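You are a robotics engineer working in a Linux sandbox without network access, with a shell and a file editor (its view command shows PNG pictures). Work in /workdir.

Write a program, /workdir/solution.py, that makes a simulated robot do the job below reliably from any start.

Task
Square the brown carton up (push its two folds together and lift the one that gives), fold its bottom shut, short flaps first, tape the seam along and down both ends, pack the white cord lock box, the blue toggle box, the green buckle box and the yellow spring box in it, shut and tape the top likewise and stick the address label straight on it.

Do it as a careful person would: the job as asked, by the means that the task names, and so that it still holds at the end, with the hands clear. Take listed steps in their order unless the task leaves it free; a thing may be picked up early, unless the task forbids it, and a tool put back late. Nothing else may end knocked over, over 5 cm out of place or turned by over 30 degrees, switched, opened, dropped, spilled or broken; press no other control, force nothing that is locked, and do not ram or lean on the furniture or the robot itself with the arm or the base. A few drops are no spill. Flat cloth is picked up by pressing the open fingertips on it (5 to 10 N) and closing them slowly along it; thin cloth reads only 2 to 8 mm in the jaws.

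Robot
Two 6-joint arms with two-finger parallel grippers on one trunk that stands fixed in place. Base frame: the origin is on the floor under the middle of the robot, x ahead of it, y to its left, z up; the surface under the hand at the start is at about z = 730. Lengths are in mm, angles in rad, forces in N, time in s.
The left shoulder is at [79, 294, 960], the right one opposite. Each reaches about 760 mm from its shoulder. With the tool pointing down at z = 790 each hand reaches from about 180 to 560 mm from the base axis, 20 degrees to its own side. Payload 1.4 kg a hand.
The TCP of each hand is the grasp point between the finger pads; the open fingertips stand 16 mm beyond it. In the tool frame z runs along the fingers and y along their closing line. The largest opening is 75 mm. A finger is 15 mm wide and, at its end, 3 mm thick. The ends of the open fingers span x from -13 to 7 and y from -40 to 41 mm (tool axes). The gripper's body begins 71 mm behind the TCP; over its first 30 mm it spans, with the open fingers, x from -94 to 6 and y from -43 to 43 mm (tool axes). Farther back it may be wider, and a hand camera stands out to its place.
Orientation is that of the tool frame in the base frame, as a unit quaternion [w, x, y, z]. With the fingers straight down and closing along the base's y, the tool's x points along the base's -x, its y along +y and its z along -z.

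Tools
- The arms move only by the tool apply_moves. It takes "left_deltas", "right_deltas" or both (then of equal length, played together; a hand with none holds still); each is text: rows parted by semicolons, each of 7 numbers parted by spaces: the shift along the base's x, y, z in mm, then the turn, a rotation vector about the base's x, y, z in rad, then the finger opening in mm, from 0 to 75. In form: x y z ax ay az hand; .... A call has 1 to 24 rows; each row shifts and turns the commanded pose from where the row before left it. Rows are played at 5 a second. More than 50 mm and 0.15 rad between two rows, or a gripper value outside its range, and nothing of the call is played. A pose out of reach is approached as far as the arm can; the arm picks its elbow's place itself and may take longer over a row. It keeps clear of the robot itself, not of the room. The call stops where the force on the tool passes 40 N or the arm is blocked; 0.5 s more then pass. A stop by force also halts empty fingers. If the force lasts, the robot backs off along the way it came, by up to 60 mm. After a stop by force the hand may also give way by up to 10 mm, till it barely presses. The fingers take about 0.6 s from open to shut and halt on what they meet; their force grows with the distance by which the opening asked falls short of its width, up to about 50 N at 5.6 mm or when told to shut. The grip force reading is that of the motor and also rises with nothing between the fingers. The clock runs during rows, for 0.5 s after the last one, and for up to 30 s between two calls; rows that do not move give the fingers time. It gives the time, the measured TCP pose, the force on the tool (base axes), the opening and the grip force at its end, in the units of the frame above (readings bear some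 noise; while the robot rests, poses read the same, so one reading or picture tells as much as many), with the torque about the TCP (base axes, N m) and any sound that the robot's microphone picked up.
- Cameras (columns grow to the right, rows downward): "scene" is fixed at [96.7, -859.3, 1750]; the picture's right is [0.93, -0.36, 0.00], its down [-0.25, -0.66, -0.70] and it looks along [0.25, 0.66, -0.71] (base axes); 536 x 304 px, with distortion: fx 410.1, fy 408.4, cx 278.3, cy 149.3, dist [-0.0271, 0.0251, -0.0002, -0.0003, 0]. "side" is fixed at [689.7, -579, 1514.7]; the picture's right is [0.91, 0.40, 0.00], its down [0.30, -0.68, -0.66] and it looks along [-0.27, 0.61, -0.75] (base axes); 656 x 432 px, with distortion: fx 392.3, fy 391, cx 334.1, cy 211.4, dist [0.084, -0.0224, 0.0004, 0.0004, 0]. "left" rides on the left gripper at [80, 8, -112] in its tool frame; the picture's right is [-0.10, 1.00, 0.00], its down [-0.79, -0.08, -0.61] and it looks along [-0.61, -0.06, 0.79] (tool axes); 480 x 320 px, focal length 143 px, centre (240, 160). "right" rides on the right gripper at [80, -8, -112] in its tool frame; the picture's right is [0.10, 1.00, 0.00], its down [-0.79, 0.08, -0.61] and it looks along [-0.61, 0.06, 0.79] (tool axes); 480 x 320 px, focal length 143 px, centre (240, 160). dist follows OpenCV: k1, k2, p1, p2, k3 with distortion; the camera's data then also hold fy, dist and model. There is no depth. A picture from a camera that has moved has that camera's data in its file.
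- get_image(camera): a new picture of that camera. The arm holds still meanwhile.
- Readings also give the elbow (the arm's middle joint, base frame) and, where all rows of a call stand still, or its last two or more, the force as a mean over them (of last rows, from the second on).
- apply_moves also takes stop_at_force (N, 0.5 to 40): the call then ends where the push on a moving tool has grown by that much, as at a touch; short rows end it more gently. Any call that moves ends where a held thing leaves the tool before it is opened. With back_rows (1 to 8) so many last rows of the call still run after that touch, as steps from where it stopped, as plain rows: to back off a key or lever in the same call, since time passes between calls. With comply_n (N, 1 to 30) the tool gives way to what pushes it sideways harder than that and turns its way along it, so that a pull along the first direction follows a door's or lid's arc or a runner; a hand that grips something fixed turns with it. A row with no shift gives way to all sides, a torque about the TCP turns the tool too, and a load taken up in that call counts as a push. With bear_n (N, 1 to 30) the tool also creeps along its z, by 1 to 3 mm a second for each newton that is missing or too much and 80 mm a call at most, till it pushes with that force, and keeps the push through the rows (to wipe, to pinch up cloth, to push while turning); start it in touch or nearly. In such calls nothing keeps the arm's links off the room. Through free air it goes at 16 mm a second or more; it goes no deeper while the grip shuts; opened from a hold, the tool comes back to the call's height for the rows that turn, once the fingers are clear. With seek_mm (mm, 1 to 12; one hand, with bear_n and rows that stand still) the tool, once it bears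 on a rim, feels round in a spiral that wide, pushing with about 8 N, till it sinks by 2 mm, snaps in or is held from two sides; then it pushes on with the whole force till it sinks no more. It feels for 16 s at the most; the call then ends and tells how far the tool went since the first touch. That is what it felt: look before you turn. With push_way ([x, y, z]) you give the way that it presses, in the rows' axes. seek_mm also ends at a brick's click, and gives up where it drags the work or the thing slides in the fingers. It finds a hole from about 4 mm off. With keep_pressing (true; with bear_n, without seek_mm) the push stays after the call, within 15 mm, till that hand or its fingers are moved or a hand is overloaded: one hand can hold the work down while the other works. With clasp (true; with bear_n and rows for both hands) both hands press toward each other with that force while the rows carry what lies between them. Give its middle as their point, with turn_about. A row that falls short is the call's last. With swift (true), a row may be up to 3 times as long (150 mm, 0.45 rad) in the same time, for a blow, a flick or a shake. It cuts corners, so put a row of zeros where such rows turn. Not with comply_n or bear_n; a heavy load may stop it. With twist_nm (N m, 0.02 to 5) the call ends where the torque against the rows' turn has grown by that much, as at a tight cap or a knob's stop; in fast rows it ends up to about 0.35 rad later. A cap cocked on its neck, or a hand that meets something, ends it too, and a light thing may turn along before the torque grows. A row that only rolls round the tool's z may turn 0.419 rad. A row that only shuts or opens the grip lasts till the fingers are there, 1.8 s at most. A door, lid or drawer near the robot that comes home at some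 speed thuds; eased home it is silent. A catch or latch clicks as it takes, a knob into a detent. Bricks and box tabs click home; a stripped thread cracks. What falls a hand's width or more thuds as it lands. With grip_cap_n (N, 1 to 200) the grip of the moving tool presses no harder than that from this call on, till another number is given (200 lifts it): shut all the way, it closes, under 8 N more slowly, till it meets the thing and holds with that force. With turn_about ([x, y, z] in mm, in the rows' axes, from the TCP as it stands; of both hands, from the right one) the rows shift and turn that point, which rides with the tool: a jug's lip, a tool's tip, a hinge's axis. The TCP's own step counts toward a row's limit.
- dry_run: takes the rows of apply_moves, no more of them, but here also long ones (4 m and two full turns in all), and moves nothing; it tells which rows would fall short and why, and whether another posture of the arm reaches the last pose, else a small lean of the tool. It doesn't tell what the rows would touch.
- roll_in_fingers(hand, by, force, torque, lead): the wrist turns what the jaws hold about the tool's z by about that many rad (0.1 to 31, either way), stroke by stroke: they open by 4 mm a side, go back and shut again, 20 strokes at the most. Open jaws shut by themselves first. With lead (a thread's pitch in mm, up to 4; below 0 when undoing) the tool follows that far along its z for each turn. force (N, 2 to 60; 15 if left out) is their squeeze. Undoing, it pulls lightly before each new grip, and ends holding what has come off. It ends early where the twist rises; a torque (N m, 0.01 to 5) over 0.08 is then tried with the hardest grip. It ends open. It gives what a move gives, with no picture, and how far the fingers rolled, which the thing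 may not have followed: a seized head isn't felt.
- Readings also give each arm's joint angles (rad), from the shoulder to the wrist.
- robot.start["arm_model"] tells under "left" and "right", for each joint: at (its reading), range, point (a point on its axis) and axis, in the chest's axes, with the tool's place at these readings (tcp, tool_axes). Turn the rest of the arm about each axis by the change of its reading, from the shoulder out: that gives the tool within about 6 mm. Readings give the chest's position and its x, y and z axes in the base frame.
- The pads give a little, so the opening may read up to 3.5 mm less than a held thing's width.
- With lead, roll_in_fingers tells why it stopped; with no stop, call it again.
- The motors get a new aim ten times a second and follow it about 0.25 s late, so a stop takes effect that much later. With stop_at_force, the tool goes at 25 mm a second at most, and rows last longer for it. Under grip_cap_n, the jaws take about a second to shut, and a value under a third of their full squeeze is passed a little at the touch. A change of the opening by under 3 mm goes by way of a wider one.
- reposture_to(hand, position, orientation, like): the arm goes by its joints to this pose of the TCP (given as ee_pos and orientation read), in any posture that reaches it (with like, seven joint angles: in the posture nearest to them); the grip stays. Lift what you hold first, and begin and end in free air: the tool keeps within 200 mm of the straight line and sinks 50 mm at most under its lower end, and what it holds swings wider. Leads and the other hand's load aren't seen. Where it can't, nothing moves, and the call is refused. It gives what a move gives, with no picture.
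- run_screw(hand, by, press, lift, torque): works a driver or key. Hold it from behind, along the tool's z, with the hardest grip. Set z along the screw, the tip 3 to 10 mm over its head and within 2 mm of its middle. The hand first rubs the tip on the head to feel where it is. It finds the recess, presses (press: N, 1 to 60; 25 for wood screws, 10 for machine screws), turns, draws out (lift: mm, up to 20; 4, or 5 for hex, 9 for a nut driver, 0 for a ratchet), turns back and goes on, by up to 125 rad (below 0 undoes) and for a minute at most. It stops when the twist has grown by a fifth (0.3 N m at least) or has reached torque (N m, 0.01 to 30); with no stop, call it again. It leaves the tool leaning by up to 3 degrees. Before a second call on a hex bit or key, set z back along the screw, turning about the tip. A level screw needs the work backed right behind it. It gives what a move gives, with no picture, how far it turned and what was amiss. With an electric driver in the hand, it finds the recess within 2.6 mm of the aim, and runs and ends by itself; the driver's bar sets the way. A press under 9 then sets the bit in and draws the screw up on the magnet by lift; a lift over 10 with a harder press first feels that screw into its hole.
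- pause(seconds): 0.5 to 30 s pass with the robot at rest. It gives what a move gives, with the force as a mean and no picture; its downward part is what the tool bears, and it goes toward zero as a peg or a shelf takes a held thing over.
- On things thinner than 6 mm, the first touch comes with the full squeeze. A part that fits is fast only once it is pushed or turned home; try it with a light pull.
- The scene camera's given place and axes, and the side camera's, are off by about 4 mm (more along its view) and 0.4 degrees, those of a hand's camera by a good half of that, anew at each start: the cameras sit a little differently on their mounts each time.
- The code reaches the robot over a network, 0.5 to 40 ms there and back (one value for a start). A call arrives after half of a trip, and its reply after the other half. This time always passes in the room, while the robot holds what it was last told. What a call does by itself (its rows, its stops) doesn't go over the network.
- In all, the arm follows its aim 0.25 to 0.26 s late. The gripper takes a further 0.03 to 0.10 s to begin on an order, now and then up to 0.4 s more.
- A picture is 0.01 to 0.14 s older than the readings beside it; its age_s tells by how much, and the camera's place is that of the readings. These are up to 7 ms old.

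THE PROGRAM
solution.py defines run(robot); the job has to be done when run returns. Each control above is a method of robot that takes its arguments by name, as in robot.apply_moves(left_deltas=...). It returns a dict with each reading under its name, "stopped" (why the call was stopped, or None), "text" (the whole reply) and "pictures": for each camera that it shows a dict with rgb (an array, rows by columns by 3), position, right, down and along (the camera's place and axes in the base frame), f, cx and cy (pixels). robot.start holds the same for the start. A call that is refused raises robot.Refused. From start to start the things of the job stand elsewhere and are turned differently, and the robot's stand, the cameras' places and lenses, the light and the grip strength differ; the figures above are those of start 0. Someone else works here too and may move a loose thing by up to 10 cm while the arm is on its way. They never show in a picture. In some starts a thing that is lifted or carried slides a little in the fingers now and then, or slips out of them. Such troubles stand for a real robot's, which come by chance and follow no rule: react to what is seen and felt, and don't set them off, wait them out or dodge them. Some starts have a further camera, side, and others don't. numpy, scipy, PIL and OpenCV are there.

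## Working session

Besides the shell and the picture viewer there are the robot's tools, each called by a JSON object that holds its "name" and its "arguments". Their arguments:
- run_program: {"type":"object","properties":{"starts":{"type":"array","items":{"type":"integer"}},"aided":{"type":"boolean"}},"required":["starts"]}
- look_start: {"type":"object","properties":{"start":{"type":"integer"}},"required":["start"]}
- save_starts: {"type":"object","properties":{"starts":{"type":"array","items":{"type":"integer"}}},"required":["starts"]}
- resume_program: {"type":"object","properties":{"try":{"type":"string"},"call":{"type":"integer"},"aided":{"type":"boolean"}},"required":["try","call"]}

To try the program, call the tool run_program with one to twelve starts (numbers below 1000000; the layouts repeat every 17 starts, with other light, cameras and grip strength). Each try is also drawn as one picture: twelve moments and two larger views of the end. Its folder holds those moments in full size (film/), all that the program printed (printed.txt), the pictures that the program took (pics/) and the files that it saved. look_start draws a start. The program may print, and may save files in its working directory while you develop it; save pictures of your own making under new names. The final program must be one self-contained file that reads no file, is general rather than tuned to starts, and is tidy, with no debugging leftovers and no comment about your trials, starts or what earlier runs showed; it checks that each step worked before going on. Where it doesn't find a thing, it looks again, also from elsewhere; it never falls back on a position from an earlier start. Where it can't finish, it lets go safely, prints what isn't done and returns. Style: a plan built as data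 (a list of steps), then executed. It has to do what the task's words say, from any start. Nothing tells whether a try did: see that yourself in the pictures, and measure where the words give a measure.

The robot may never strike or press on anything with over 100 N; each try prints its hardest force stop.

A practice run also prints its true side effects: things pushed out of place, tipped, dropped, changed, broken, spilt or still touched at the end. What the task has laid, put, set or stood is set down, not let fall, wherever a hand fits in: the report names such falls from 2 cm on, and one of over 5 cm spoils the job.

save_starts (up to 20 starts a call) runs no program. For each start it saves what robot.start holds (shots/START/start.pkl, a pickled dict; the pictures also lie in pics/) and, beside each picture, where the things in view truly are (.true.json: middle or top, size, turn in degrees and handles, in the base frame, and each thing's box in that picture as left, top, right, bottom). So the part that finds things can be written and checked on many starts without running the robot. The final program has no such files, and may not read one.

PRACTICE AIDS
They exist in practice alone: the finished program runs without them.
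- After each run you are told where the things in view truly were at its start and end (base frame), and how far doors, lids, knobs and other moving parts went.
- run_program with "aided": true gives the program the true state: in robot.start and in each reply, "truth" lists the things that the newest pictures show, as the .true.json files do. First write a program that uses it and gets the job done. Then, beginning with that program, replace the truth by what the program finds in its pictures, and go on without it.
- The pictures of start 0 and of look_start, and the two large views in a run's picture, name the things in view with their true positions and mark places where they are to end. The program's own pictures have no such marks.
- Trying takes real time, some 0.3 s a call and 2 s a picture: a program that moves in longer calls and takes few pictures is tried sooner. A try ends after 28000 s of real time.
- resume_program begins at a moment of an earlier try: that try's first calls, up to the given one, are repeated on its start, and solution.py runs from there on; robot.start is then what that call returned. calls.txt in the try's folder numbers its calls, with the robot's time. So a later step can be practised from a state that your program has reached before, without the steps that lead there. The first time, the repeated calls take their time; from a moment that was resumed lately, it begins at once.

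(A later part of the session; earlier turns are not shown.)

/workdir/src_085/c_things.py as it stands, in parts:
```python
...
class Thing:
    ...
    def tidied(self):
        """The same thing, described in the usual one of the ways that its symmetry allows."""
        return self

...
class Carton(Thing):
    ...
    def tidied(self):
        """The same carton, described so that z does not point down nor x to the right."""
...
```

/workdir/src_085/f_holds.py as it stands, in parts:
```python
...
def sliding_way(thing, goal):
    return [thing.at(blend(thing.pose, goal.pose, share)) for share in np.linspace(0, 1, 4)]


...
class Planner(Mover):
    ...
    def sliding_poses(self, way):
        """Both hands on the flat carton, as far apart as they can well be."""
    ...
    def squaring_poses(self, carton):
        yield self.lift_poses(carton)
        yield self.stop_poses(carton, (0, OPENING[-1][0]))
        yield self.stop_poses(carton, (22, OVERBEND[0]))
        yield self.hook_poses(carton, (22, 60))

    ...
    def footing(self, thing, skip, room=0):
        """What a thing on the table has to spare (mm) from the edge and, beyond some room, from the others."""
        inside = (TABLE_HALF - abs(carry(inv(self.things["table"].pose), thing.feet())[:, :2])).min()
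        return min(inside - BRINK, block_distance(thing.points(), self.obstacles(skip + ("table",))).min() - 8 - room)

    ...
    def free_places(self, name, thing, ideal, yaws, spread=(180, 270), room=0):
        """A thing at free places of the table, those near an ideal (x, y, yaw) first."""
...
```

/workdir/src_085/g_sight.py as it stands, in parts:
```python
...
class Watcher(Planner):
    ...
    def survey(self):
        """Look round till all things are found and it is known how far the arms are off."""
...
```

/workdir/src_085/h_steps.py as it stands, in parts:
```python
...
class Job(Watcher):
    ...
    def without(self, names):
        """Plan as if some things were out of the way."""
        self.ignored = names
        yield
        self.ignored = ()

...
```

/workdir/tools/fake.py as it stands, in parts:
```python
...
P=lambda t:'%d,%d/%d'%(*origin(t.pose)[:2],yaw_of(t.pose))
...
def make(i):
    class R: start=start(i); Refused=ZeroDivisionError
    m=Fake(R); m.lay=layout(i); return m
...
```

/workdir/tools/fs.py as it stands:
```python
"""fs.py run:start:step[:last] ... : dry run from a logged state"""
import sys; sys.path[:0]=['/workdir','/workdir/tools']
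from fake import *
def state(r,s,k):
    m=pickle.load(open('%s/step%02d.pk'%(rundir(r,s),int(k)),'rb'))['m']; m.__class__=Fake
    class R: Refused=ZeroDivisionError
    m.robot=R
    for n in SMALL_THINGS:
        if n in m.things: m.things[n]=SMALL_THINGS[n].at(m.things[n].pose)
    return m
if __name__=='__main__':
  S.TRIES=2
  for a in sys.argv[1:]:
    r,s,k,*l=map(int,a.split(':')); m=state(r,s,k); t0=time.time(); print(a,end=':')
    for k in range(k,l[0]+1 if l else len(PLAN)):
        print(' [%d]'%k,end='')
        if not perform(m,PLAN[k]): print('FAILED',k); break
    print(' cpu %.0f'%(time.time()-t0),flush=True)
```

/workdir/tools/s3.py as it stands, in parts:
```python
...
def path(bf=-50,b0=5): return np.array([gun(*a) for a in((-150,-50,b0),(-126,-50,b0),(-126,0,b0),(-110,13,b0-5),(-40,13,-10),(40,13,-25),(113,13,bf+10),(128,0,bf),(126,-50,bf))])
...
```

```bash
cd /workdir; cut -c1-190 runs/085_start42/log.txt | grep -v "^#.*\(moved?\|check\)" | head -70
```

```text
== 0 find the things #0 0s real 0 cpu 1
== 1 open the flat carton #44 83s real 141 cpu 24
#44 83s see carton 150/17 d1.0 lrs 378,-35/-82 sk-88 [0. 0. 0. 0.] lies err [ 6. -0. -0.] 0.3 sk-88 fl[ 0.  0. nan  0.]
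#44 83s see white 56/7 d1.3 lrs 355,262/-60 err [5. 5. 0.] -0.3
#49 117s confirm white 56/2 d1.3 lrs 357,262/-62 err [7. 5. 0.] -1.6
#55 put white 530,420/0
#65 142s see white 53/4 d1.4 lrs 532,422/-0 err [7. 8. 0.] 1.0
#65 142s see green 146/6 d1.0 lrs 491,296/71 err [8. 4. 0.] 0.5
#70 146s confirm green 81/3 d1.2 lrs 490,299/71 err [7. 7. 0.] 0.4
#74 put green 530,330/25
#83 165s see green 95/0 d1.1 lrs 528,330/25 err [8. 7. 0.] 0.5
#83 165s see yellow 104/6 d1.4 lrs 579,96/-74 err [11.  3.  0.] -0.1
#88 172s confirm yellow 112/4 d1.0 lrs 577,95/-73 err [9. 2. 0.] 0.6
#95 put yellow 560,240/-75
#104 193s see yellow 106/1 d1.2 lrs 561,242/-76 err [8. 5. 0.] 0.0
#104 drag carton 420,0/100 [27, 6]
#110 211s confirm carton 93/10 d1.1 rs 378,-35/-82 sk-88 [0. 0. 0. 0.] lies err [ 6. -0. -0.] 0.1 sk-88 fl[ 0.  0. nan  0.]
  !! 111 left hand out of reach, approached as far as the arm can: row 1 (row 1: the arm would meet the other arm; short by 14.0 mm and 0.017 rad)
  !! 111 stop left trail 0mm 0deg F[-1.  1.  1.] push [-0. -0. -7.]
  !! 111 stop right trail 0mm 0deg F[ 0. -1.  0.] push [-0. -0. -8.]
#111 TROUBLE open the flat carton: the left arm falls short
#124 230s see carton 214/3 d1.0 lrs 380,-33/-81 sk-90 [-0.  1. -0.  0.] lies err [ 8.  2. -3.] 1.3 sk-88 fl[ 0.  0. nan nan]
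#124 drag carton 420,0/100 [27, 5]
  !! 132 left hand out of reach, approached as far as the arm can: row 12 (row 12: the arm would meet the other arm; short by 4.0 mm and 0.0 rad)
#137 291s confirm carton 103/60 d1.0 lrs 377,-34/-82 sk-90 [-0.  1. -0.  0.] lies err [ 5.  1. -3.] 0.2 sk-88 fl[ 0.  0. nan  0.]
  !! 138 left hand out of reach, approached as far as the arm can: row 1 (row 1: the arm would meet the other arm; short by 12.0 mm and 0.0 rad)
  !! 138 stop left trail 0mm 0deg F[ 1. -0.  0.] push [-0. -0. -7.]
  !! 138 stop right trail 0mm 0deg F[-0. -2.  0.] push [-0. -0. -8.]
#138 TROUBLE open the flat carton: the left arm falls short
#151 314s see carton 173/16 d1.0 lrs 381,-33/-80 sk-90 [-0.  1. -0.  0.] lies err [ 9.  2. -3.] 1.9 sk-88 fl[nan  0. nan nan]
#151 drag carton 360,0/90 [30, 0]
#163 376s confirm carton 69/45 d1.3 lrs 379,-34/-81 sk-90 [-0.  1. -0.  0.] lies err [ 7.  1. -3.] 1.2 sk-88 fl[ 0.  0. nan  0.]
  !! 164 left hand out of reach, approached as far as the arm can: row 6 (row 6: the arm would meet the other arm; short by 6.0 mm and 0.0 rad)
  !! 164 stop left trail 0mm 0deg F[1. 0. 0.] push [-0. -0. -6.]
  !! 164 stop right trail 0mm 0deg F[-0. -1.  4.] push [-0. -0. -8.]
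#164 TROUBLE open the flat carton: the left arm falls short
#177 399s see carton 190/9 d1.0 lrs 381,-33/-80 sk-90 [-0.  1. -0.  0.] lies err [ 9.  2. -3.] 1.8 sk-88 fl[ 0. nan nan nan]
#177 drag carton 420,0/100 [26, 5]
  !! 185 left hand out of reach, approached as far as the arm can: row 15 (row 15: the arm would meet the other arm; short by 5.0 mm and 0.017 rad)
#189 463s confirm carton 101/6 d1.1 rs 377,-32/-82 sk-90 [-0.  1. -0.  0.] lies err [ 5.  3. -3.] 0.1 sk-88 fl[ 0.  0. nan  0.]
  !! 190 left hand out of reach, approached as far as the arm can: row 1 (row 1: the arm would meet the other arm; short by 8.0 mm and 0.0 rad)
  !! 190 stop left trail 0mm 0deg F[-1.  1.  2.] push [-0. -0. -7.]
  !! 190 stop right trail 0mm 0deg F[0. 0. 0.] push [-0. -0. -8.]
#190 TROUBLE open the flat carton: the left arm falls short
  !! 192 left hand out of reach, approached as far as the arm can: row 1 (row 1: the arm would meet the other arm; short by 5.0 mm and 0.017 rad)
#202 481s see carton 154/5 d1.0 lrs 381,-34/-80 sk-90 [-0.  1. -0.  0.] lies err [ 9.  1. -3.] 1.5 sk-88 fl[ 0. nan nan  0.]
#202 drag carton 420,0/100 [26, 5]
  !! 209 left hand out of reach, approached as far as the arm can: row 10 (row 10: the arm would meet the other arm; short by 5.0 mm and 0.017 rad)
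#213 540s confirm carton 97/6 d1.0 rs 377,-32/-82 sk-90 [-0.  1. -0.  0.] lies err [ 5.  2. -3.] 0.2 sk-88 fl[ 0.  0. nan  0.]
  !! 214 left hand out of reach, approached as far as the arm can: row 1 (row 1: the arm would meet the other arm; short by 5.0 mm and 0.0 rad)
  !! 214 stop left trail 0mm 0deg F[-1.  1.  2.] push [-0. -0. -7.]
  !! 214 stop right trail 0mm 0deg F[-0. -1.  1.] push [-0. -0. -8.]
#214 TROUBLE open the flat carton: the left arm falls short
#227 560s see carton 160/17 d1.0 lrs 381,-32/-80 sk-90 [-0.  1. -0.  0.] lies err [ 9.  2. -3.] 1.7 sk-88 fl[ 0. nan nan nan]
#227 drag carton 360,-45/80 [30, -4]
#238 617s confirm carton 88/34 d1.3 lrs 377,-38/-82 sk-88 [-0.  1. -0.  0.] lies err [ 5. -4. -0.] 0.3 sk-88 fl[ 0.  0. nan  0.]
  !! 239 right hand out of reach, approached as far as the arm can: row 10 (row 10: the arm would meet the robot's body; short by 11.0 mm and 0.035 rad)
  !! 239 stop left trail 0mm 0deg F[0. 2. 7.] push [-0. -0. -5.]
  !! 239 stop right trail 0mm 0deg F[ 0. -0.  8.] push [-0. -0. -8.]
#239 TROUBLE open the flat carton: the left arm falls short
  !! 242 right hand out of reach, approached as far as the arm can: row 1 (row 1: the arm would meet the robot's body; short by 10.0 mm and 0.0 rad)
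  !! 242 stop left trail 0mm 0deg F[ 1. -1.  6.] push [0. 0. 0.]
  !! 242 stop right trail 0mm 0deg F[ 0. -2.  7.] push [0. 0. 0.]
END step 1 failed #247 sim 640 real 1165 cpu 275 pics 64
```

```bash
cd /workdir; export OMP_NUM_THREADS=1; cat > /tmp/s2.py <<'EOF'
import sys; sys.path[:0]=['/workdir','/workdir/tools']
from fs import *
m=state(85,42,1); print({n[:5]:P(t) for n,t in m.things.items()}, len(m.unknown))
k=make(8); k.survey(); print({n[:5]:P(t) for n,t in k.things.items()})
for mm in (m,k):
  c=mm.things['carton']; print('suits',[round(x.merit) for x in mm.squaring_poses(c)], mm.footing(c,('carton',)))
  for names in ((),BOXES):
   with mm.without(names):
    for p in itertools.islice(mm.free_places('carton',c,SQUARING.ideal,SQUARING.yaws,room=4),8):
      w=sliding_way(c,p)
      print(P(p),[round(x.merit) for x in mm.squaring_poses(p.tidied())],round(min(mm.footing(x,('carton',)) for x in w[2:-1])),[round(x.merit) for x in mm.sliding_poses(w)])
EOF
time python /tmp/s2.py; cat tools/why.py
```

```text
{'carto': '311,17/9', 'table': '578,-19/0', 'room': '578,-19/0', 'stand': '662,131/6', 'white': '355,262/-59', 'blue ': '380,369/6', 'green': '489,297/71', 'yello': '576,97/-73', 'gun': '512,-428/1', 'label': '542,-265/-19', 'feede': '542,-265/-19'} 0
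{'carto': '380,-38/97', 'table': '580,-31/0', 'room': '580,-31/0', 'stand': '666,123/6', 'white': '358,255/-59', 'blue ': '383,361/6', 'green': '493,289/71', 'yello': '579,89/106', 'gun': '513,-436/1', 'label': '543,-272/-19', 'feede': '543,-272/-19'}
suits [-186, -135, -189, -208] -14.172462
390,-90/80 [29, 30, 14, 19] 5 [30, 22]
360,-90/90 [29, 17, 1, 19] 20 [30, 30]
390,0/90 [29, -11, -20, 9] -13 [30, 22]
420,0/100 [19, -11, -20, 6] -12 [30, 21]
360,-135/90 [29, 30, 30, 19] 30 [30, 21]
360,-45/90 [27, 1, -15, 19] 11 [30, 30]
360,-90/80 [30, 30, 26, 19] 16 [30, 30]
390,0/100 [25, -20, -23, 10] -8 [30, 23]
390,-90/80 [29, 30, 30, 19] 59 [30, 22]
390,-45/80 [29, 30, 30, 19] 43 [30, 30]
420,0/90 [26, 30, 30, 13] 65 [30, 16]
360,-90/90 [29, 30, 30, 19] 45 [30, 30]
420,-90/70 [29, 30, 30, 19] 55 [30, 18]
420,0/80 [22, 30, 26, 11] 49 [30, 21]
390,0/90 [29, 30, 30, 9] 47 [30, 22]
420,0/100 [19, 30, 30, 6] 74 [30, 21]
suits [28, -9, -15, 12] 0.16429138
389,-45/90 [28, 2, -15, 13] 3 [30, 30]
389,-90/80 [23, 30, 21, 19] 8 [30, 30]
389,-135/80 [29, 30, 24, 19] -2 [30, 30]
359,-90/90 [29, 13, 0, 19] 12 [30, 30]
419,0/100 [23, -18, -20, 7] 21 [30, 30]
389,0/90 [29, -18, -20, 15] 16 [30, 30]
359,-135/90 [29, 30, 30, 19] 2 [30, 30]
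359,-45/90 [27, -5, -15, 19] 22 [30, 30]
389,-45/90 [28, 30, 30, 13] 3 [30, 30]
389,-90/80 [23, 30, 30, 19] 8 [30, 30]
389,-135/80 [29, 30, 30, 19] -2 [30, 30]
389,-45/80 [29, 30, 30, 19] 18 [30, 30]
419,0/90 [28, 30, 30, 11] 10 [30, 30]
419,-90/70 [29, 30, 30, 19] 7 [30, 30]
359,-90/90 [29, 30, 30, 19] 12 [30, 30]
419,0/100 [23, 30, 30, 7] 21 [30, 30]
import sys; sys.path[:0]=['/workdir','/workdir/tools']
from fs import *
bp=Fake.best_place
def best(m,places,needs,least=0):
    t=time.time(); r=bp(m,places,needs,least); print('\n  search',sys._getframe(1).f_code.co_name,len(m.ignored),least,r and (P(r),[round(c.merit) for c in needs(r)]),'%.0fs'%(time.time()-t),end=''); return r
Fake.best_place=best
a=list(map(int,sys.argv[1].split(':')))
if len(a)==3: m=state(*a)
else:
    m=pickle.load(open('/tmp/f%d_%d.pk'%tuple(a),'rb'))
    class R: Refused=ZeroDivisionError
    m.robot=R
S.TRIES=1; perform(m,PLAN[a[-1]])
real	0m8.282s
user	0m7.363s
sys	0m0.763s
```

View /workdir/runs/085_start42/film.png

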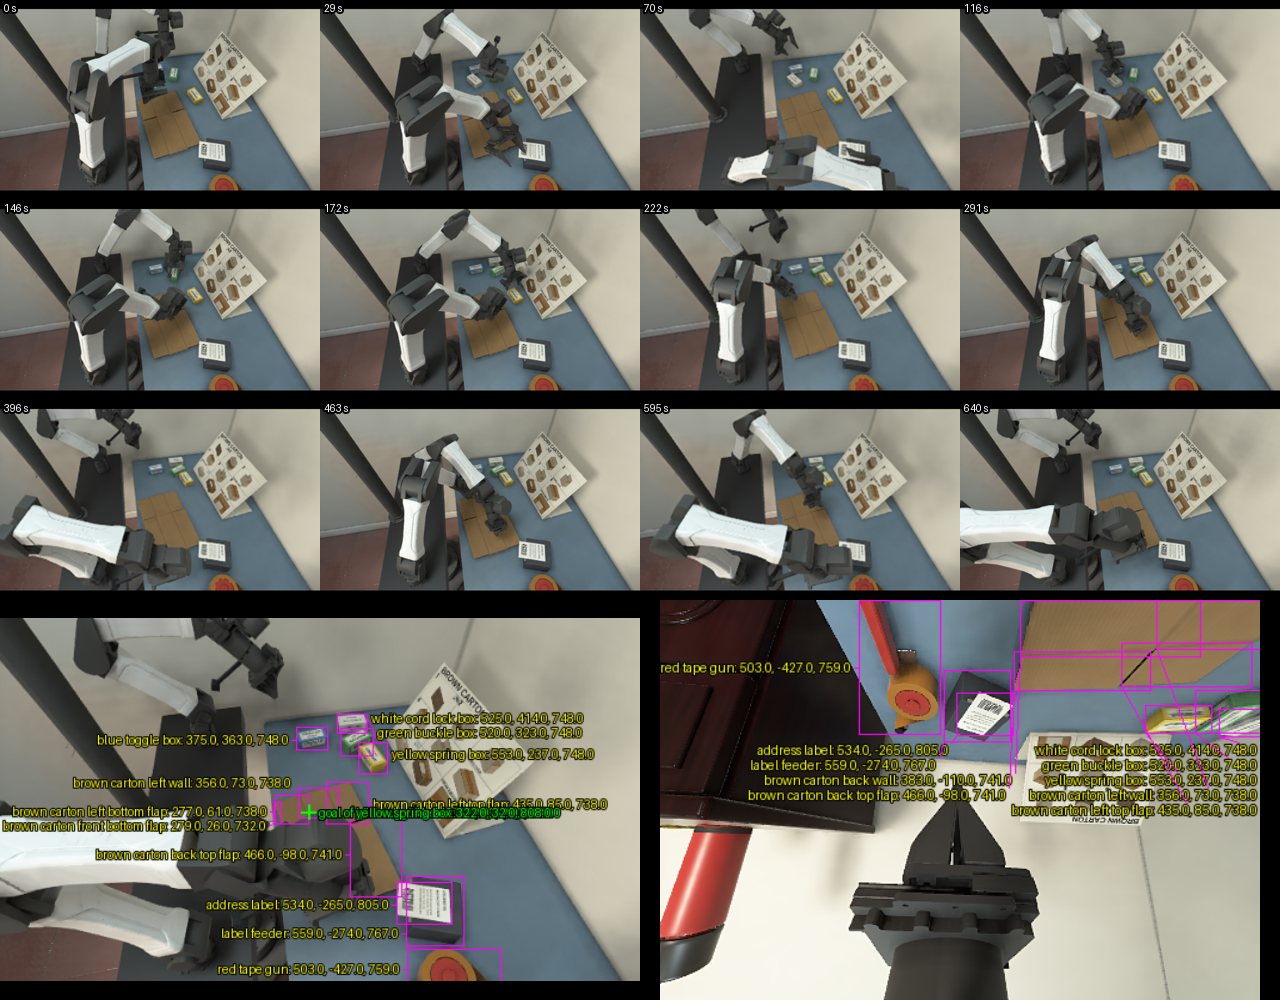

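```bash
cd /workdir; cat src/g_sight.py
```

```text
# ---------------------------------------------------------------------------
# Looking
# ---------------------------------------------------------------------------

# How far an arm may differ from its model: its base, its joints' zeros and its camera's mount.
ARM_SPREAD = np.r_[12, 4, 4, 0.01, 0.02, 0.01, 0.006, 0.012, 0.012, 0.05, 0.05, 0.05, 2.3, 2.3, 2.3, [0.004] * 3]
SCENE_SPREAD = np.r_[5, 5, 9, [0.008] * 3]
SMALL_THINGS = {**{name: make_box(name.split()[0]) for name in BOXES}, "gun": make_gun(), "label": make_label()}
HELD_SPREAD = vec(9, 1.5, 9, 0.02, 0.15, 0.04)                  # of a thing between the fingers
TAPE_CONTRAST = 0.05                                            # log of red / green, against the card
WIDE, CLOSE = (28, 20, 13, 8, 5, 3), (8, 5, 3, 3)               # pixels searched in the rounds of a fit


def camera_pose(picture):
    pose = shift(*picture["position"])
    pose[:3, :3] = Rotation.from_matrix(np.c_[picture["right"], picture["down"], picture["along"]]).as_matrix()
    return pose


def weight_of(sighting):
    return sighting.found - 1.5 * sighting.missed


def trust(sighting):
    """Like its weight, but so that one of which nothing shows comes last."""
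    return sighting.found ** 4 / (sighting.found + sighting.missed + 1) ** 3


def better(sighting, others):
    """The best of some sightings, if it is plainly better than the one at hand."""
    return max([other for other in others if weight_of(other) > weight_of(sighting) + 18 and other.found > other.missed
                and other.missed * sighting.found <= 0.7 * sighting.missed * other.found] + [sighting], key=weight_of)


def clear(sighting, share=0.6):
    return sighting.found >= max(8, share * (sighting.found + sighting.missed)) and sighting.doubt < 5


class Watcher(Planner):
    def __init__(self, robot):
        super().__init__(robot)
        given = {name: camera_pose(picture) for name, picture in robot.start["pictures"].items()}
        self.cameras = {hand: Camera(inv(self.read_pose(hand)) @ given[hand], self.arms[hand]) for hand in HANDS}
        self.cameras["scene"] = Camera(given["scene"])
        self.views = {name: self.view_of(name, robot.start["pictures"][name]) for name in self.cameras}

    def note(self, reply):
        super().note(reply)
        self.views, self.seen = {}, set()   # the pictures taken and the things seen since the last move

    def view_of(self, name, picture):
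        balls = [arm.balls(arm.angles(), self.opening(hand)) for hand, arm in self.arms.items()]
        return View(picture, self.cameras[name], np.vstack(balls))

    def view(self, name):
        if not self.views:
            self.wait(0.5)
        if name not in self.views:
            self.views[name] = self.view_of(name, self.robot.get_image(camera=name)["pictures"][name])
        return self.views[name]

    def others(self, skip):
        """The things that may hide some named ones."""
        return ([thing for name, thing in self.things.items() if name not in (*skip, "table", "room")]
                + [arm.held.at(arm.pose() @ arm.held.pose) for hand, arm in self.arms.items()
                   if arm.held and hand not in skip])

    def screens(self, skip):
        return [b for thing in self.others(skip) for b in thing.blocks()]

    def views_of(self, thing):
        """Pictures from those cameras that point at a thing."""
        def points_at(camera):
            return not camera.arm or unit(origin(inv(camera.arm.pose() @ camera.mount) @ thing.pose))[2] > 0.4

        return [self.view(name) for name, camera in self.cameras.items() if points_at(camera)]

    def track(self, name, thing, views):
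        """Fit a thing that is about where it is thought to be. The outline of another one does not count."""
        others = self.others((name, "feeder") if name == "label" else (name,))
        sighting, = fit(views, lambda values: [thing.varied(values)], thing.spread(), others)
        taken = [b for other in others if not other.shaken for b in other.solid().blocks()]
        return sighting if block_distance(origin(sighting.thing.pose), taken) > 0 else sighting._replace(found=0)

    def search(self, name, thing, chart, allowed):
        """The best sighting of a thing in some cells of a chart."""
        turns = range(-180, 180, 10) if name == "gun" else range(-90, 90, 10)
        return max((self.track(name, place, chart.views) for place in chart.search(thing, turns, allowed)), key=trust)

    def record(self, name, thing):
        self.things[name] = thing.tidied()
        if name == "label":
            self.things["feeder"] = make_feeder(thing.pose)
        if name == "table":
            self.things["room"] = make_room(thing.pose)

    def on_table(self, chart, margin=0):
        """Which cells of a chart lie on the table."""
        if "table" not in self.things:
            return norm(chart.cells - (500, 0), axis=1) < 600
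        local = carry(inv(self.things["table"].pose), np.pad(chart.cells, ((0, 0), (0, 1))))
        return (abs(local[:, :2]) < np.subtract(TABLE_HALF, margin)).all(1)

    # -- At the start --------------------------------------------------------

    def calibrate(self, views, reaches):
        """Fit the arms' errors, the cameras' places and the known things to the pictures, all at once."""
        names = [name for name, thing in self.things.items() if thing.looks()]
        things = [self.things[name] for name in names]
        spreads = [ARM_SPREAD, ARM_SPREAD, SCENE_SPREAD] + [thing.spread() for thing in things]

        def build(values):
            parts = np.split(values, np.cumsum([len(spread) for spread in spreads])[:-1])
            self.errors = np.concatenate(parts[:3])
            for camera, errors in zip(self.cameras.values(), parts):
                camera.mount = camera.given @ twist(errors[-6:])
                if camera.arm:
                    camera.arm.base, camera.arm.offset = ARM_BASE[camera.arm.hand] @ twist(errors), errors[6:12]
            return [thing.varied(part) for thing, part in zip(things, parts[3:])]

        sightings = fit(views, build, np.concatenate(spreads), self.others(names), reaches, self.errors)
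        for name, sighting in zip(names, sightings):
            self.record(name, sighting.thing)
        for arm in self.arms.values():
            arm.aim = arm.aim._replace(pose=arm.pose())
        return sightings

    def first_look(self):
        """Find the large things from where the robot starts, so that the arms can move safely."""
        views, self.errors = [self.view(name) for name in self.cameras], []

        def trial(name, place, before):
            self.things, self.errors = {**before[0], name: place}, before[1]
            sightings = self.calibrate(views, WIDE if name == "carton" else WIDE[2:])
            return sum(map(weight_of, sightings)), self.things, self.errors

        self.things = {}
        for name, thing, turns, margin in (("carton", make_flat_carton(), range(0, 180, 6), 0),
                                           ("table", make_table(), range(-72, 73, 4), 0),
                                           ("stand", make_stand(), range(-90, 91, 6), 130)):
            places = [place for chart in (Chart(views[-1:]), Chart(views))
                      for place in chart.search(thing, turns, self.on_table(chart, margin), 2)]
            before = self.things, self.errors
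            _, self.things, self.errors = max((trial(name, place, before) for place in places), key=lambda t: t[0])
            self.calibrate(views, CLOSE)
        return views

    def look_round(self, views):
        """Two more views: of what has been seen least, from postures unlike the earlier ones."""
        margins = {"table": 100, "stand": vec(30, 100, 30), "room": 25}
        self.unknown = padded(ROBOT_BODY, 20) + [b for name, margin in margins.items()
                                                 for b in padded(self.things[name].blocks(), margin)]
        targets = carry(self.things["table"].pose, np.transpose(combinations((-220, -70), range(-390, 391, 130), (0,))))
        cover = sum(view.locate(targets)[1] / norm(targets - origin(view.pose), axis=1) ** 2 for view in views)
        for hand, arm in self.arms.items():
            options = (self.outlooks(hand, targets[k], (290, 370), tuple(self.things)) for k in np.argsort(cover))
            poses = np.concatenate([arm.aim.pose[None], *itertools.islice(filter(len, options), 4)])
            before = np.array([view.angles for view in views if view.camera.arm is arm])
            steps = norm((arm.solve(poses)[0][:, None] - before) * vec(1.5, 1.5, 1, 1, 1.2, 0.6), axis=-1)
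            novelty = np.minimum(steps.min(1), 0.5 + 0.25 * len(before))
            self.visit(hand, poses, 0.2 * steps[:, -1] - novelty)
        self.unknown = []
        return [self.view(hand) for hand in HANDS]

    def take_stock(self, views):
        """Improve the calibration, and search the table for the things that are not yet found."""
        self.calibrate(views, WIDE[1:])
        chart, stand = Chart(views), self.things["stand"]
        self.record("stand", max((self.track("stand", stand.at(stand.pose @ shift(y=y)), views)
                                  for y in range(-150, 151, 50)), key=weight_of).thing)
        for name, thing in SMALL_THINGS.items():
            if name not in self.things:
                sighting = self.search(name, thing, chart, self.on_table(chart))
                if clear(sighting) and sighting.found > 40:
                    self.record(name, sighting.thing)

    def survey(self):
        """Look round till all things are found and it is known how far the arms are off."""
        views = self.first_look()
        for rounds in (3, 4, 3, 3):
            for _ in range(rounds):
                views += self.look_round(views)
            views.append(self.view("scene"))
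            self.take_stock(views)
            missing = [name for name in SMALL_THINGS if name not in self.things]
            if len(views) > 15 and not missing:
                self.calibrate(views, CLOSE)
                return
        raise Trouble("not found: " + ", ".join(missing))

    # -- During the job ------------------------------------------------------

    def outlooks(self, hand, target, distances, skip):
        """Free tool poses from which a hand's camera has a point well in view."""
        direction, lean, roll, below, distance = combinations(range(-120, 121, 30), (12, 28, 44), range(0, 360, 30),
                                                              (12, 25, 38), distances)
        eyes = shift(*target) @ pointing(direction, lean, roll) @ shift(z=-distance)
        poses = eyes @ turn("y", below) @ shift(*-origin(self.cameras[hand].mount))
        poses = poses[free_length(target, -eyes[:, :3, 2], padded(ROBOT_BODY, 30) + self.screens(skip)) > distance]
        other = self.standing_balls(OTHER[hand]) + vec(0, 0, 0, 25)
        return poses[self.merit(hand, poses[:, None], OPEN, beside=other) > 20]

    def visit(self, hand, poses, cost):
        """Go to the cheapest of some poses to which there is a way."""
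        for k in np.argsort(cost)[:9:3]:
            with contextlib.suppress(NoWay):
                return self.travel(hand, poses[k], OPEN)

    def glances(self, name, face=Z, at=(0, 0, 0)):
        """Sets of views of a point of a thing: first from where the hands are, then from new places before a face."""
        views = self.views_of(self.things[name])
        yield views
        for hand in 2 * sorted(HANDS, key=lambda hand: apart(self.things[name].pose, ARM_BASE[hand])[0]):
            arm, target = self.arms[hand], point_of(self.things[name].pose, *at)
            if arm.held or arm.aim.force.any():
                continue
            poses = self.outlooks(hand, target, (270, 340, 430), (name, "feeder"))
            ways = unit(origin(poses @ self.cameras[hand].mount) - target)
            poses, ways = poses[ways @ face > 0.35], ways[ways @ face > 0.35]
            if len(poses):
                likeness = (ways @ np.transpose([unit(origin(view.pose) - target) for view in views])).max(1)
                self.visit(hand, poses, 900 * np.maximum(likeness, 0.85) + norm(origin(poses) - target, axis=1)
                           + norm((arm.solve(poses)[0] - arm.angles()) * LEVERS, axis=1) / 4)
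                views = views[:-1] + [self.view(hand), self.view("scene")]
                yield views[-5:]

    def sighting(self, name, thing, views, attitudes=(), radius=180):
        """The best fit for a thing: as it is thought to be, else in another state, else at another place."""
        best = self.track(name, thing, views)
        for _ in range(2):
            if best.missed > 10:
                best = better(best, [self.track(name, other, views) for other in best.thing.variants()])
        if best.missed > 0.3 * best.found or radius > 200 or thing.shaken and attitudes:
            chart = Chart(views, self.screens((name, "feeder")), origin(thing.pose)[:2], radius + 170)
            near = (chart.distances < radius) & self.on_table(chart)
            found = (self.search(name, guess, chart, near) for guess in (thing, *attitudes))
            if thing.shaken and attitudes:
                return max(best, *found, key=lambda other: trust(other) * (1 + other.thing.pose[2, 2] / 10))
            for other in found:
                best = better(best, [other])
                if clear(best, 0.75):
                    break
        return best

    def see(self, name):
        """Where and how a thing is now. One that is shaken, or not found as it was, is looked at from several sides."""
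        thing, sure = self.things[name], 0
        if name in self.seen:
            return thing
        for count, views in enumerate(self.glances(name)):
            sighting = self.sighting(name, thing, views, thing.attitudes(), 180 + 300 * (count // 2) * (not sure))
            if thing.shaken:
                sighting = better(self.track(name, sighting.thing.settled(), views), [sighting])
            self.peek("see", name, sighting, views)
            if clear(sighting, 0.7 if count < 2 else 0.55):
                self.record(name, sighting.thing)
                thing, sure = self.things[name].at(self.things[name].pose, shaken=thing.shaken), sure + 1
                if sure > thing.shaken:
                    break
            elif count and sighting.missed > sighting.found:
                thing = thing.at(thing.pose, shaken=True)
        if not sure:
            raise Trouble(f"the {name} is not to be seen")
        self.seen.add(name)
        return self.things[name]

    def has_moved(self, name):
        """Whether the pictures at hand show that a thing has left its place. It then counts as shaken."""
        thing = self.things[name]
        sighting = self.sighting(name, thing, list(self.views.values()))
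        if clear(sighting) and apart(thing.pose, sighting.thing.pose)[0] > 22:
            thing = sighting.thing
        elif thing.shaken or sighting.missed < 2 * sighting.found + 20:
            return False
        self.peek("moved", name, sighting, list(self.views.values()))
        self.things[name] = thing.at(thing.pose, shaken=True)
        return True

    def confirm(self, name):
        """Look at a thing from where the hands are: it may have been moved while they came."""
        thing = self.things[name]
        views = self.views_of(thing)
        sighting = self.sighting(name, thing, views)
        self.peek("confirm", name, sighting, views)
        if sighting.missed > sighting.found + 5:
            raise Trouble(f"the {name} is no longer where it was")
        if clear(sighting):
            self.record(name, sighting.thing)
        return self.things[name]

    def see_held(self, hand):
        """Find how a thing sits between the fingers."""
        arm = self.arms[hand]
        for _ in range(3):
            self.wait(0.5)
            tool, held = arm.pose(), arm.held
            views = self.views_of(held.at(tool))
            best = max((fit(views, lambda values: [held.at(tool @ twist(values) @ held.pose)], HELD_SPREAD,
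                            self.others((hand,)), start=vec(0, 0, 0, 0, swivel), slack=0.3)[0]
                        for swivel in (0, -0.2, 0.2)), key=weight_of)
            self.peek("held", hand, best, views)
            if best.found > 2 * best.missed:
                break
        if best.missed > best.found + 5:
            raise Trouble(f"the {held.name} has slid in the fingers")
        arm.held = held.at(inv(tool) @ best.thing.pose)

    def tape_shows(self):
        """Whether tape runs up the right end of the carton and on past the middle of the seam."""
        carton = self.see("carton")
        track = np.array([(-END, 0, TOP - depth) for depth in (34, 15)] + [(x, 0, TOP) for x in range(-101, 30, 18)])
        normals = np.where(track[:, 2:] < TOP, -carton.pose[:3, 0], Z)
        points = carry(carton.pose, track + vec(-12, 12, -45, 45)[:, None, None] * Y)
        evidence = np.full(len(track), np.nan)
        for views in self.glances("carton", -carton.pose[:3, 0], (-END, 0, TOP)):
            for view in views:
                pixels, seen = view.locate(points.reshape(-1, 3), self.screens(("carton",)))
                seen = seen.reshape(4, -1).all(0) & ((unit(origin(view.pose) - points[0]) * normals).sum(1) > 0.3)
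                rgb = np.log(sample(view.rgb, pixels.reshape(4, -1, 2), cv2.INTER_LINEAR) + 4.0)
                contrast = vec(0.5, 0.5, -0.5, -0.5) @ (rgb[..., 0] - rgb[..., 1])
                evidence[seen] = np.fmax(evidence, contrast)[seen]
            self.peek("tape", "carton", evidence, views)
            if (evidence > TAPE_CONTRAST).all():
                break
        return (evidence > TAPE_CONTRAST).mean() > 0.5 and not (evidence < TAPE_CONTRAST).any()
```

```bash
cd /workdir; sed -n 38,339p src/c_things.py
```

```text
class Thing:
    """A rigid thing, described in its own frame.

    shape: cuboids to keep clear of. core: cuboids that are surely solid. balls: its bulk when carried.
    patches: (colours, cuboids) whose outlines show in a picture. marks: (colours, points) by which it
    is searched for. falls: the ways in which it may come to lie once it is shaken, as by a fall.
    overhang: the share of it that may stand out over the table's edge.
    """

    overhang = 0

    def __init__(self, pose, shape, balls=(), weight=0, middle=(0, 0, 0), patches=(), marks=(), core=(), falls=()):
        self.pose, self.shape, self.core, self.patches, self.own_marks = pose, shape, core, patches, marks
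        self.balls, self.weight, self.middle = np.array(balls, float), weight, vec(*middle)
        self.falls, self.shaken = falls, False

    def looks(self):
        return [(colours, [(self.pose @ pose, half) for pose, half in blocks])
                for colours, blocks in self.patches]

    def marks(self):
        """Those that show from above."""
        eye, core = origin(self.pose) + 900 * Z, self.solid().blocks()
        for colours, points in self.own_marks:
            rays = carry(self.pose, points) - eye
            yield colours, eye + rays[free_length(eye, unit(rays), core) > norm(rays, axis=1) - 6]

    def solid(self):
        return Thing(self.pose, self.core)

    def spread(self):
        """How far each of the values of varied may go."""
        return vec(40, 40, 0, 0, 0, 0.3) + self.shaken * vec(0, 0, 6, 0.12, 0.12, 0)

    def varied(self, values):
        middle = origin(self.pose)
        return self.at(moved(twist(values) @ moved(self.pose, -middle), middle))

    def variants(self):
        """Other states in which the thing may be found."""
        return []

    def attitudes(self):
        """Other ways in which the thing may be found lying."""
        return [self.at(spot(*origin(self.pose)[:2], TABLE, 0) @ fall) for fall in self.falls if self.shaken]

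    def settled(self):
        """The thing as it would lie at rest on the table."""
        fall = max(self.falls or [moved(self.pose, -TABLE * Z)], key=lambda fall: fall[2, :3] @ self.pose[2, :3])
        pose = turn("z", yaw_of(self.pose @ inv(fall))) @ fall
        return self.at(moved(pose, np.r_[origin(self.pose - pose)[:2], TABLE]), shaken=False)

    def askew(self):
        return tilt_of(self.pose) > 4

    def tidied(self):
        """The same thing, described in the usual one of the ways that its symmetry allows."""
        return self

    def blocks(self):
        return [(self.pose @ pose, half) for pose, half in self.shape]

    def points(self, spacing=30):
        """Points spread through the thing."""
        grids = [combinations(*(np.linspace(-h, h, int(2 * h / spacing) + 2) for h in half))
                 for _, half in self.blocks()]
        return np.vstack([carry(pose, np.transpose(grid)) for (pose, _), grid in zip(self.blocks(), grids)])

    def feet(self):
        """The points that have to be over the table."""
        points = self.points()
        points = points[points[:, 2] < points[:, 2].min() + 15]
        return points + self.overhang * (point_of(self.pose, *self.middle) - points)

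    def at(self, pose, **changes):
        """A copy that stands elsewhere."""
        twin = copy.copy(self)
        vars(twin).update(changes, pose=pose)
        return twin


class Carton(Thing):
    """x runs along the seam and z along the creases between the walls.

    skew is 0 when it is square and -90 when it lies flat. flaps[0] are the four
    flaps at the +z end and flaps[1] the others, each 0 when straight and 90 when shut.
    ends names these two ends, and taped tells down which walls their tape runs.
    middle is that of its contents.
    """

    def __init__(self, pose, skew):
        super().__init__(pose, [], weight=CARTON_WEIGHT)
        self.skew, self.flaps, self.ends = skew, np.zeros((2, 4)), ("top", "bottom")
        self.taped = np.zeros((2, 4), bool)

    def wall(self, side):
        """Frame in the middle of a wall, x pointing outward."""
        facing, lean = self.pose @ turn("z", 180 * (side // 2)), turn("z", -self.skew)
        if side in SHORT_SIDES:
            return facing @ shift(HALF_LENGTH) @ lean @ shift(CARD / 2)
        return facing @ shift(*point_of(lean, y=HALF_WIDTH)) @ turn("z", 90) @ shift(CARD / 2)

    def flap(self, side, angle, end=0):
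        """Frame in the middle of a flap's crease: z along the flap, x out of its outer face."""
        height = SHORT_HINGE if side in SHORT_SIDES else LONG_HINGE
        return self.wall(side) @ turn("x", 180 * end) @ shift(z=height) @ turn("y", -angle)

    def blocks(self):
        plates = []
        for side in range(4):
            short = side in SHORT_SIDES
            wide, high = (HALF_WIDTH, SHORT_HINGE) if short else (HALF_LENGTH, LONG_HINGE)
            plates.append((self.wall(side), vec(CARD / 2, wide, high)))
            for end in np.flatnonzero(~np.isnan(self.flaps[:, side])):
                plates.append((self.flap(side, self.flaps[end, side], end) @ shift(z=FLAP / 2),
                               vec(CARD / 2, wide - (3.5 if short else 2), FLAP / 2)))
        return plates

    def looks(self):
        return [(CARTON_COLOURS, self.blocks())]

    def marks(self):
        corners = np.transpose(combinations((0,), (-0.9, 0.9), (-0.8, 0.8)))
        return [(CARTON_COLOURS, np.vstack([carry(pose, corners * half) for pose, half in self.blocks()]))]

    def lies(self):
        return abs(self.pose[2, 2]) < 0.5

    def balance_point(self):
        poses, halves = map(np.array, zip(*self.blocks()))
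        own, contents = np.average(origin(poses), 0, halves.prod(1)), point_of(self.pose, *self.middle)
        return contents + (own - contents) * CARTON_WEIGHT / self.weight

    def feet(self):
        feet = super().feet()
        if self.lies():
            return np.vstack([(feet + 2 * feet.mean(0)) / 3, point_of(self.wall(3), y=HALF_LENGTH + 10)])
        return 0.8 * feet + 0.2 * feet.mean(0)

    def upper_end(self):
        return None if self.lies() else self.ends[0]

    def spread(self):
        skew, flap = (0, 0) if self.skew < -87 else (15, 3) if self.lies() else (3, 10)
        return np.r_[super().spread(), skew, flap * (self.flaps[0] < 85)]

    def varied(self, values):
        twin = super().varied(values).folded(dict(enumerate(self.flaps[0] + values[7:])))
        skew = self.skew + values[6]
        return twin.opened(skew + 90) if self.lies() else twin.at(twin.pose, skew=skew)

    def variants(self):
        if self.lies():
            return [self.opened(angle) for angle in (2, 22, 45, 70, 90, 110) if self.flaps.max() < FOLDED]
        groups = [(NEAR,), (FAR,), LONG_SIDES] + [(side,) for side in SHORT_SIDES if self.flaps[0, FAR] < FOLDED]
        return [self.folded(dict.fromkeys(sides, angle)) for sides in groups for angle in (0, 26, 53, 90)
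                if abs(angle - self.flaps[0, sides]).min() > 15 and not self.taped[0].any()]

    def attitudes(self):
        return [rested(self.at(self.pose @ turn("x", tumble))).tidied() for tumble in (-90, 90) if self.skew > -30]

    def settled(self):
        face = FACES[(FACES[:, 2, :3] @ self.pose[2, :3]).argmax()]
        return rested(self.at(spot(*origin(self.pose), yaw_of(self.pose @ inv(face))) @ face, shaken=False))

    def folded(self, changes):
        """A copy with some of the upper flaps at other angles, or left out (nan)."""
        flaps = self.flaps.copy()
        for side, angle in changes.items():
            flaps[0, side] = angle
        return self.at(self.pose, flaps=flaps)

    def folding(self, side):
        """The carton with all the space that a flap sweeps as it is shut, and a little more."""
        own = self.at(np.eye(4))
        swept = [block((-10, -HALF_LENGTH - 4, 0), (10, HALF_LENGTH + 4, FLAP + 6), own.flap(side, angle))
                 for angle in (20, 40, 60, 80)]
        return Thing(self.pose, own.blocks() + swept)

    def shut(self):
        return self.folded(dict.fromkeys(range(4), 90))

    def opened(self, angle):
        """A copy, lying on wall 3 as this one does, with the short walls raised to an angle."""
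        twin = self.at(self.pose, skew=angle - 90)
        return twin.at(self.wall(3) @ inv(twin.wall(3)) @ twin.pose)

    def tidied(self):
        """The same carton, described so that z does not point down nor x to the right."""
        if self.pose[2, 2] < -0.5:
            flipped = np.ix_((1, 0), (0, 3, 2, 1))
            return self.at(self.pose @ turn("x", 180), skew=-self.skew, ends=self.ends[::-1],
                           flaps=self.flaps[flipped], taped=self.taped[flipped]).tidied()
        if self.pose[2, 2] > 0.5 and self.pose[1, 0] < 0:
            return self.at(self.pose @ turn("z", 180), middle=self.middle * vec(-1, -1, 1),
                           flaps=np.roll(self.flaps, 2, 1), taped=np.roll(self.taped, 2, 1))
        return self


def rested(thing, above=0):
    """The thing lowered or raised till it stands on the table."""
    lowest = min(origin(pose)[2] - abs(pose[2, :3]) @ half for pose, half in thing.blocks())
    return thing.at(moved(thing.pose, (TABLE + above - lowest) * Z))


def levelled(thing, **changes):
    """The thing as it would lie upright on the table, under where it is."""
    return rested(thing.at(spot(*origin(thing.pose), yaw_of(thing.pose)), **changes))


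class Box(Thing):
    def attitudes(self):
        """After a fall it is known by its outline alone: either broad face may be up."""
        return [box.at(box.pose, patches=self.patches[:1]) for box in super().attitudes()]


def make_flat_carton():
    return rested(Carton(turn("x", 90), 0).opened(2))


def make_box(colour):
    shape, sticker = [block(-BOX_HALF, BOX_HALF)], [block((-39, -18, 17.5), (39, 18, 18))]
    patches = [((colour, "white", "grey"), shape)]
    marks = [((colour,), ring(43, 21, 18)), ((colour, "white"), ring(28, 10, 18))]
    if colour == "white":
        marks.append((("table",), ring(70, 48, 18)))
    else:
        patches.append((("white",), sticker))
        marks.append(((colour,), np.transpose(combinations((-47, 47), (-16, 0, 16), (0, 18)))))
    balls = [[x, y, 0, 19] for x in (-32, -11, 11, 32) for y in (-9, 9)]
    falls = [shift(z=abs(way[2, :3]) @ BOX_HALF) @ way for way in FACES[[0, 1, 4]]]
    return rested(Box(np.eye(4), shape, balls, BOX_WEIGHT, (0, 0, 0), patches, marks, padded(shape, -2), falls))


def make_gun():
    """x runs from the handle to the head, z is up when it lies on the table."""
    handle = block((-154, -28, -15), (-26, -9, 15))
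    shape = [block((-155, -29, -13), (-20, -5, 17)), block((-20, -48, -29), (92, 64, 29)),
             block((80, -65, -29), (155, -15, 29))]
    balls = ([[x, -17, 0, 19] for x in (-140, -115, -90, -65, -40)]
             + [[*(ROLL + 28 * heading(a)), 33] for a in range(0, 360, 60)]
             + [[x, y, z, 16] for x, y in ((100, -35), (122, -36), (140, -50)) for z in (-14, 14)])
    red = ("red", "floor")
    tape = (disc(ROLL, ROLL_RADIUS, -24, 24) + disc(ROLLER, ROLLER_RADIUS, -24, 24)[::2]
            + [block((0, -0.5, -24), (100, 0.5, 24), spot(84, 32.7, 0, -62.8))])
    patches = [(red, [handle]), (CARTON_COLOURS, tape)] + [(red, disc(ROLL, 38.2, z, z + 1)) for z in (23, -24)]
    core = disc(ROLL, ROLL_RADIUS - 3, -22, 22, 45) + [
        block((-40, -36, -30), (60, 24, -28)), block((0, -40, -30), (110, 0, -28), spot(58, 24, 0, -37))]
    falls = [shift(z=z) @ turn("y", pitch) @ turn("x", roll)
             for z, pitch, roll in ((29, 0, 0), (46, -7, 90), (49, -22, -90), (58, 0, -90), (27, -4, 180))]
    circle = np.array([heading(a) for a in range(0, 360, 30)])
    marks = [(red, ring(50, 0, 4) + vec(-93, -18, 0)), (("white", "grey", "dark"), ring(35, 20, -30) + vec(10, -6, 0))]
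    marks += [(colours, ROLL + radius * circle + z * Z)
              for colours, radius in ((red, 25), (CARTON_COLOURS, 46)) for z in (18, -18)]
    return rested(Thing(np.eye(4), shape, balls, 4.5, (22, 0, 0), patches, marks, core, falls).at(np.eye(4), overhang=0.45))


def make_label():
    """The label as it lies on the feeder, from which it sticks out toward -x."""
    shape = [block(-LABEL_HALF, LABEL_HALF)]
    balls = [[x, y, 0, 8] for x in (-50, -25, 0, 25, 50) for y in (-32, 0, 32)]
    rim = ring(72, 49, 0, 7)
    return Thing(shift(z=TABLE + FEEDER_HEIGHT), shape, balls, patches=[(("white",), shape)],
                 marks=[(("white",), ring(50, 31, 0)), (("dark",), rim[rim[:, 0] > -10])])


def make_laid_label(pose, rise=0):
    """The label on the carton. The third by which it is held rises at some angle."""
    shape = [block(LABEL_HALF * vec(-1 / 3, -1, -1), LABEL_HALF),
             block(LABEL_HALF * vec(-2 / 3, -1, -1), LABEL_HALF * vec(0, 1, 1), shift(-LABEL_THIRD / 2) @ turn("y", rise))]
    return Thing(pose, [], patches=[(("white", "grey"), shape)], marks=[(("white", "grey"), ring(50, 31, 0))])


def make_feeder(label_pose):
    return Thing(label_pose, [block((-32, -58, -FEEDER_HEIGHT), (84, 58, -1))])


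def make_stand():
    """The instruction card; the frame is on the table under the middle of its lower edge."""
    card = [block((0, -210, 0), (2, 210, 304), turn("y", 30))]
    face, around = carry(turn("y", 30), np.transpose(combinations((0,), range(-195, 196, 65), (20, 70, 150)))), \
        ring(30, 235, 0, 7)
    return Thing(shift(z=TABLE), [block((0, -212, 0), (195, 212, 6)), block((-4, -212, 0), (20, 212, 312), turn("y", 30))],
                 patches=[(("white", "grey"), card)],
                 marks=[(("white", "grey", "card", "tape"), face), (("table",), around[around[:, 0] < 30])])


def make_table():
    """The frame is in the middle of the top, x pointing to its far edge."""
    x, y = TABLE_HALF
    return Thing(shift(z=TABLE), [block((-x, -y, -40), (x, y, 0))],
                 patches=[(("table", "blue"), [block((-x, -y, -TABLE_EDGE), (x, y, 0))])],
                 marks=[(("table",), ring(x - 35, y - 35, 0, 12)), (NOT_TABLE, ring(x + 35, y + 35, 0, 12))])


def make_room(table_pose):
    """The walls behind and left of the table, and the sideboard on its right."""
    x, y = TABLE_HALF
    return Thing(table_pose, [block((-1000, y - 2, -700), (x, y + 300, 900)),
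                              block((x, -y, -700), (x + 300, y, 900)),
                              block((200 - x, -y - 400, -700), (x, -y - 30, 320))])
```

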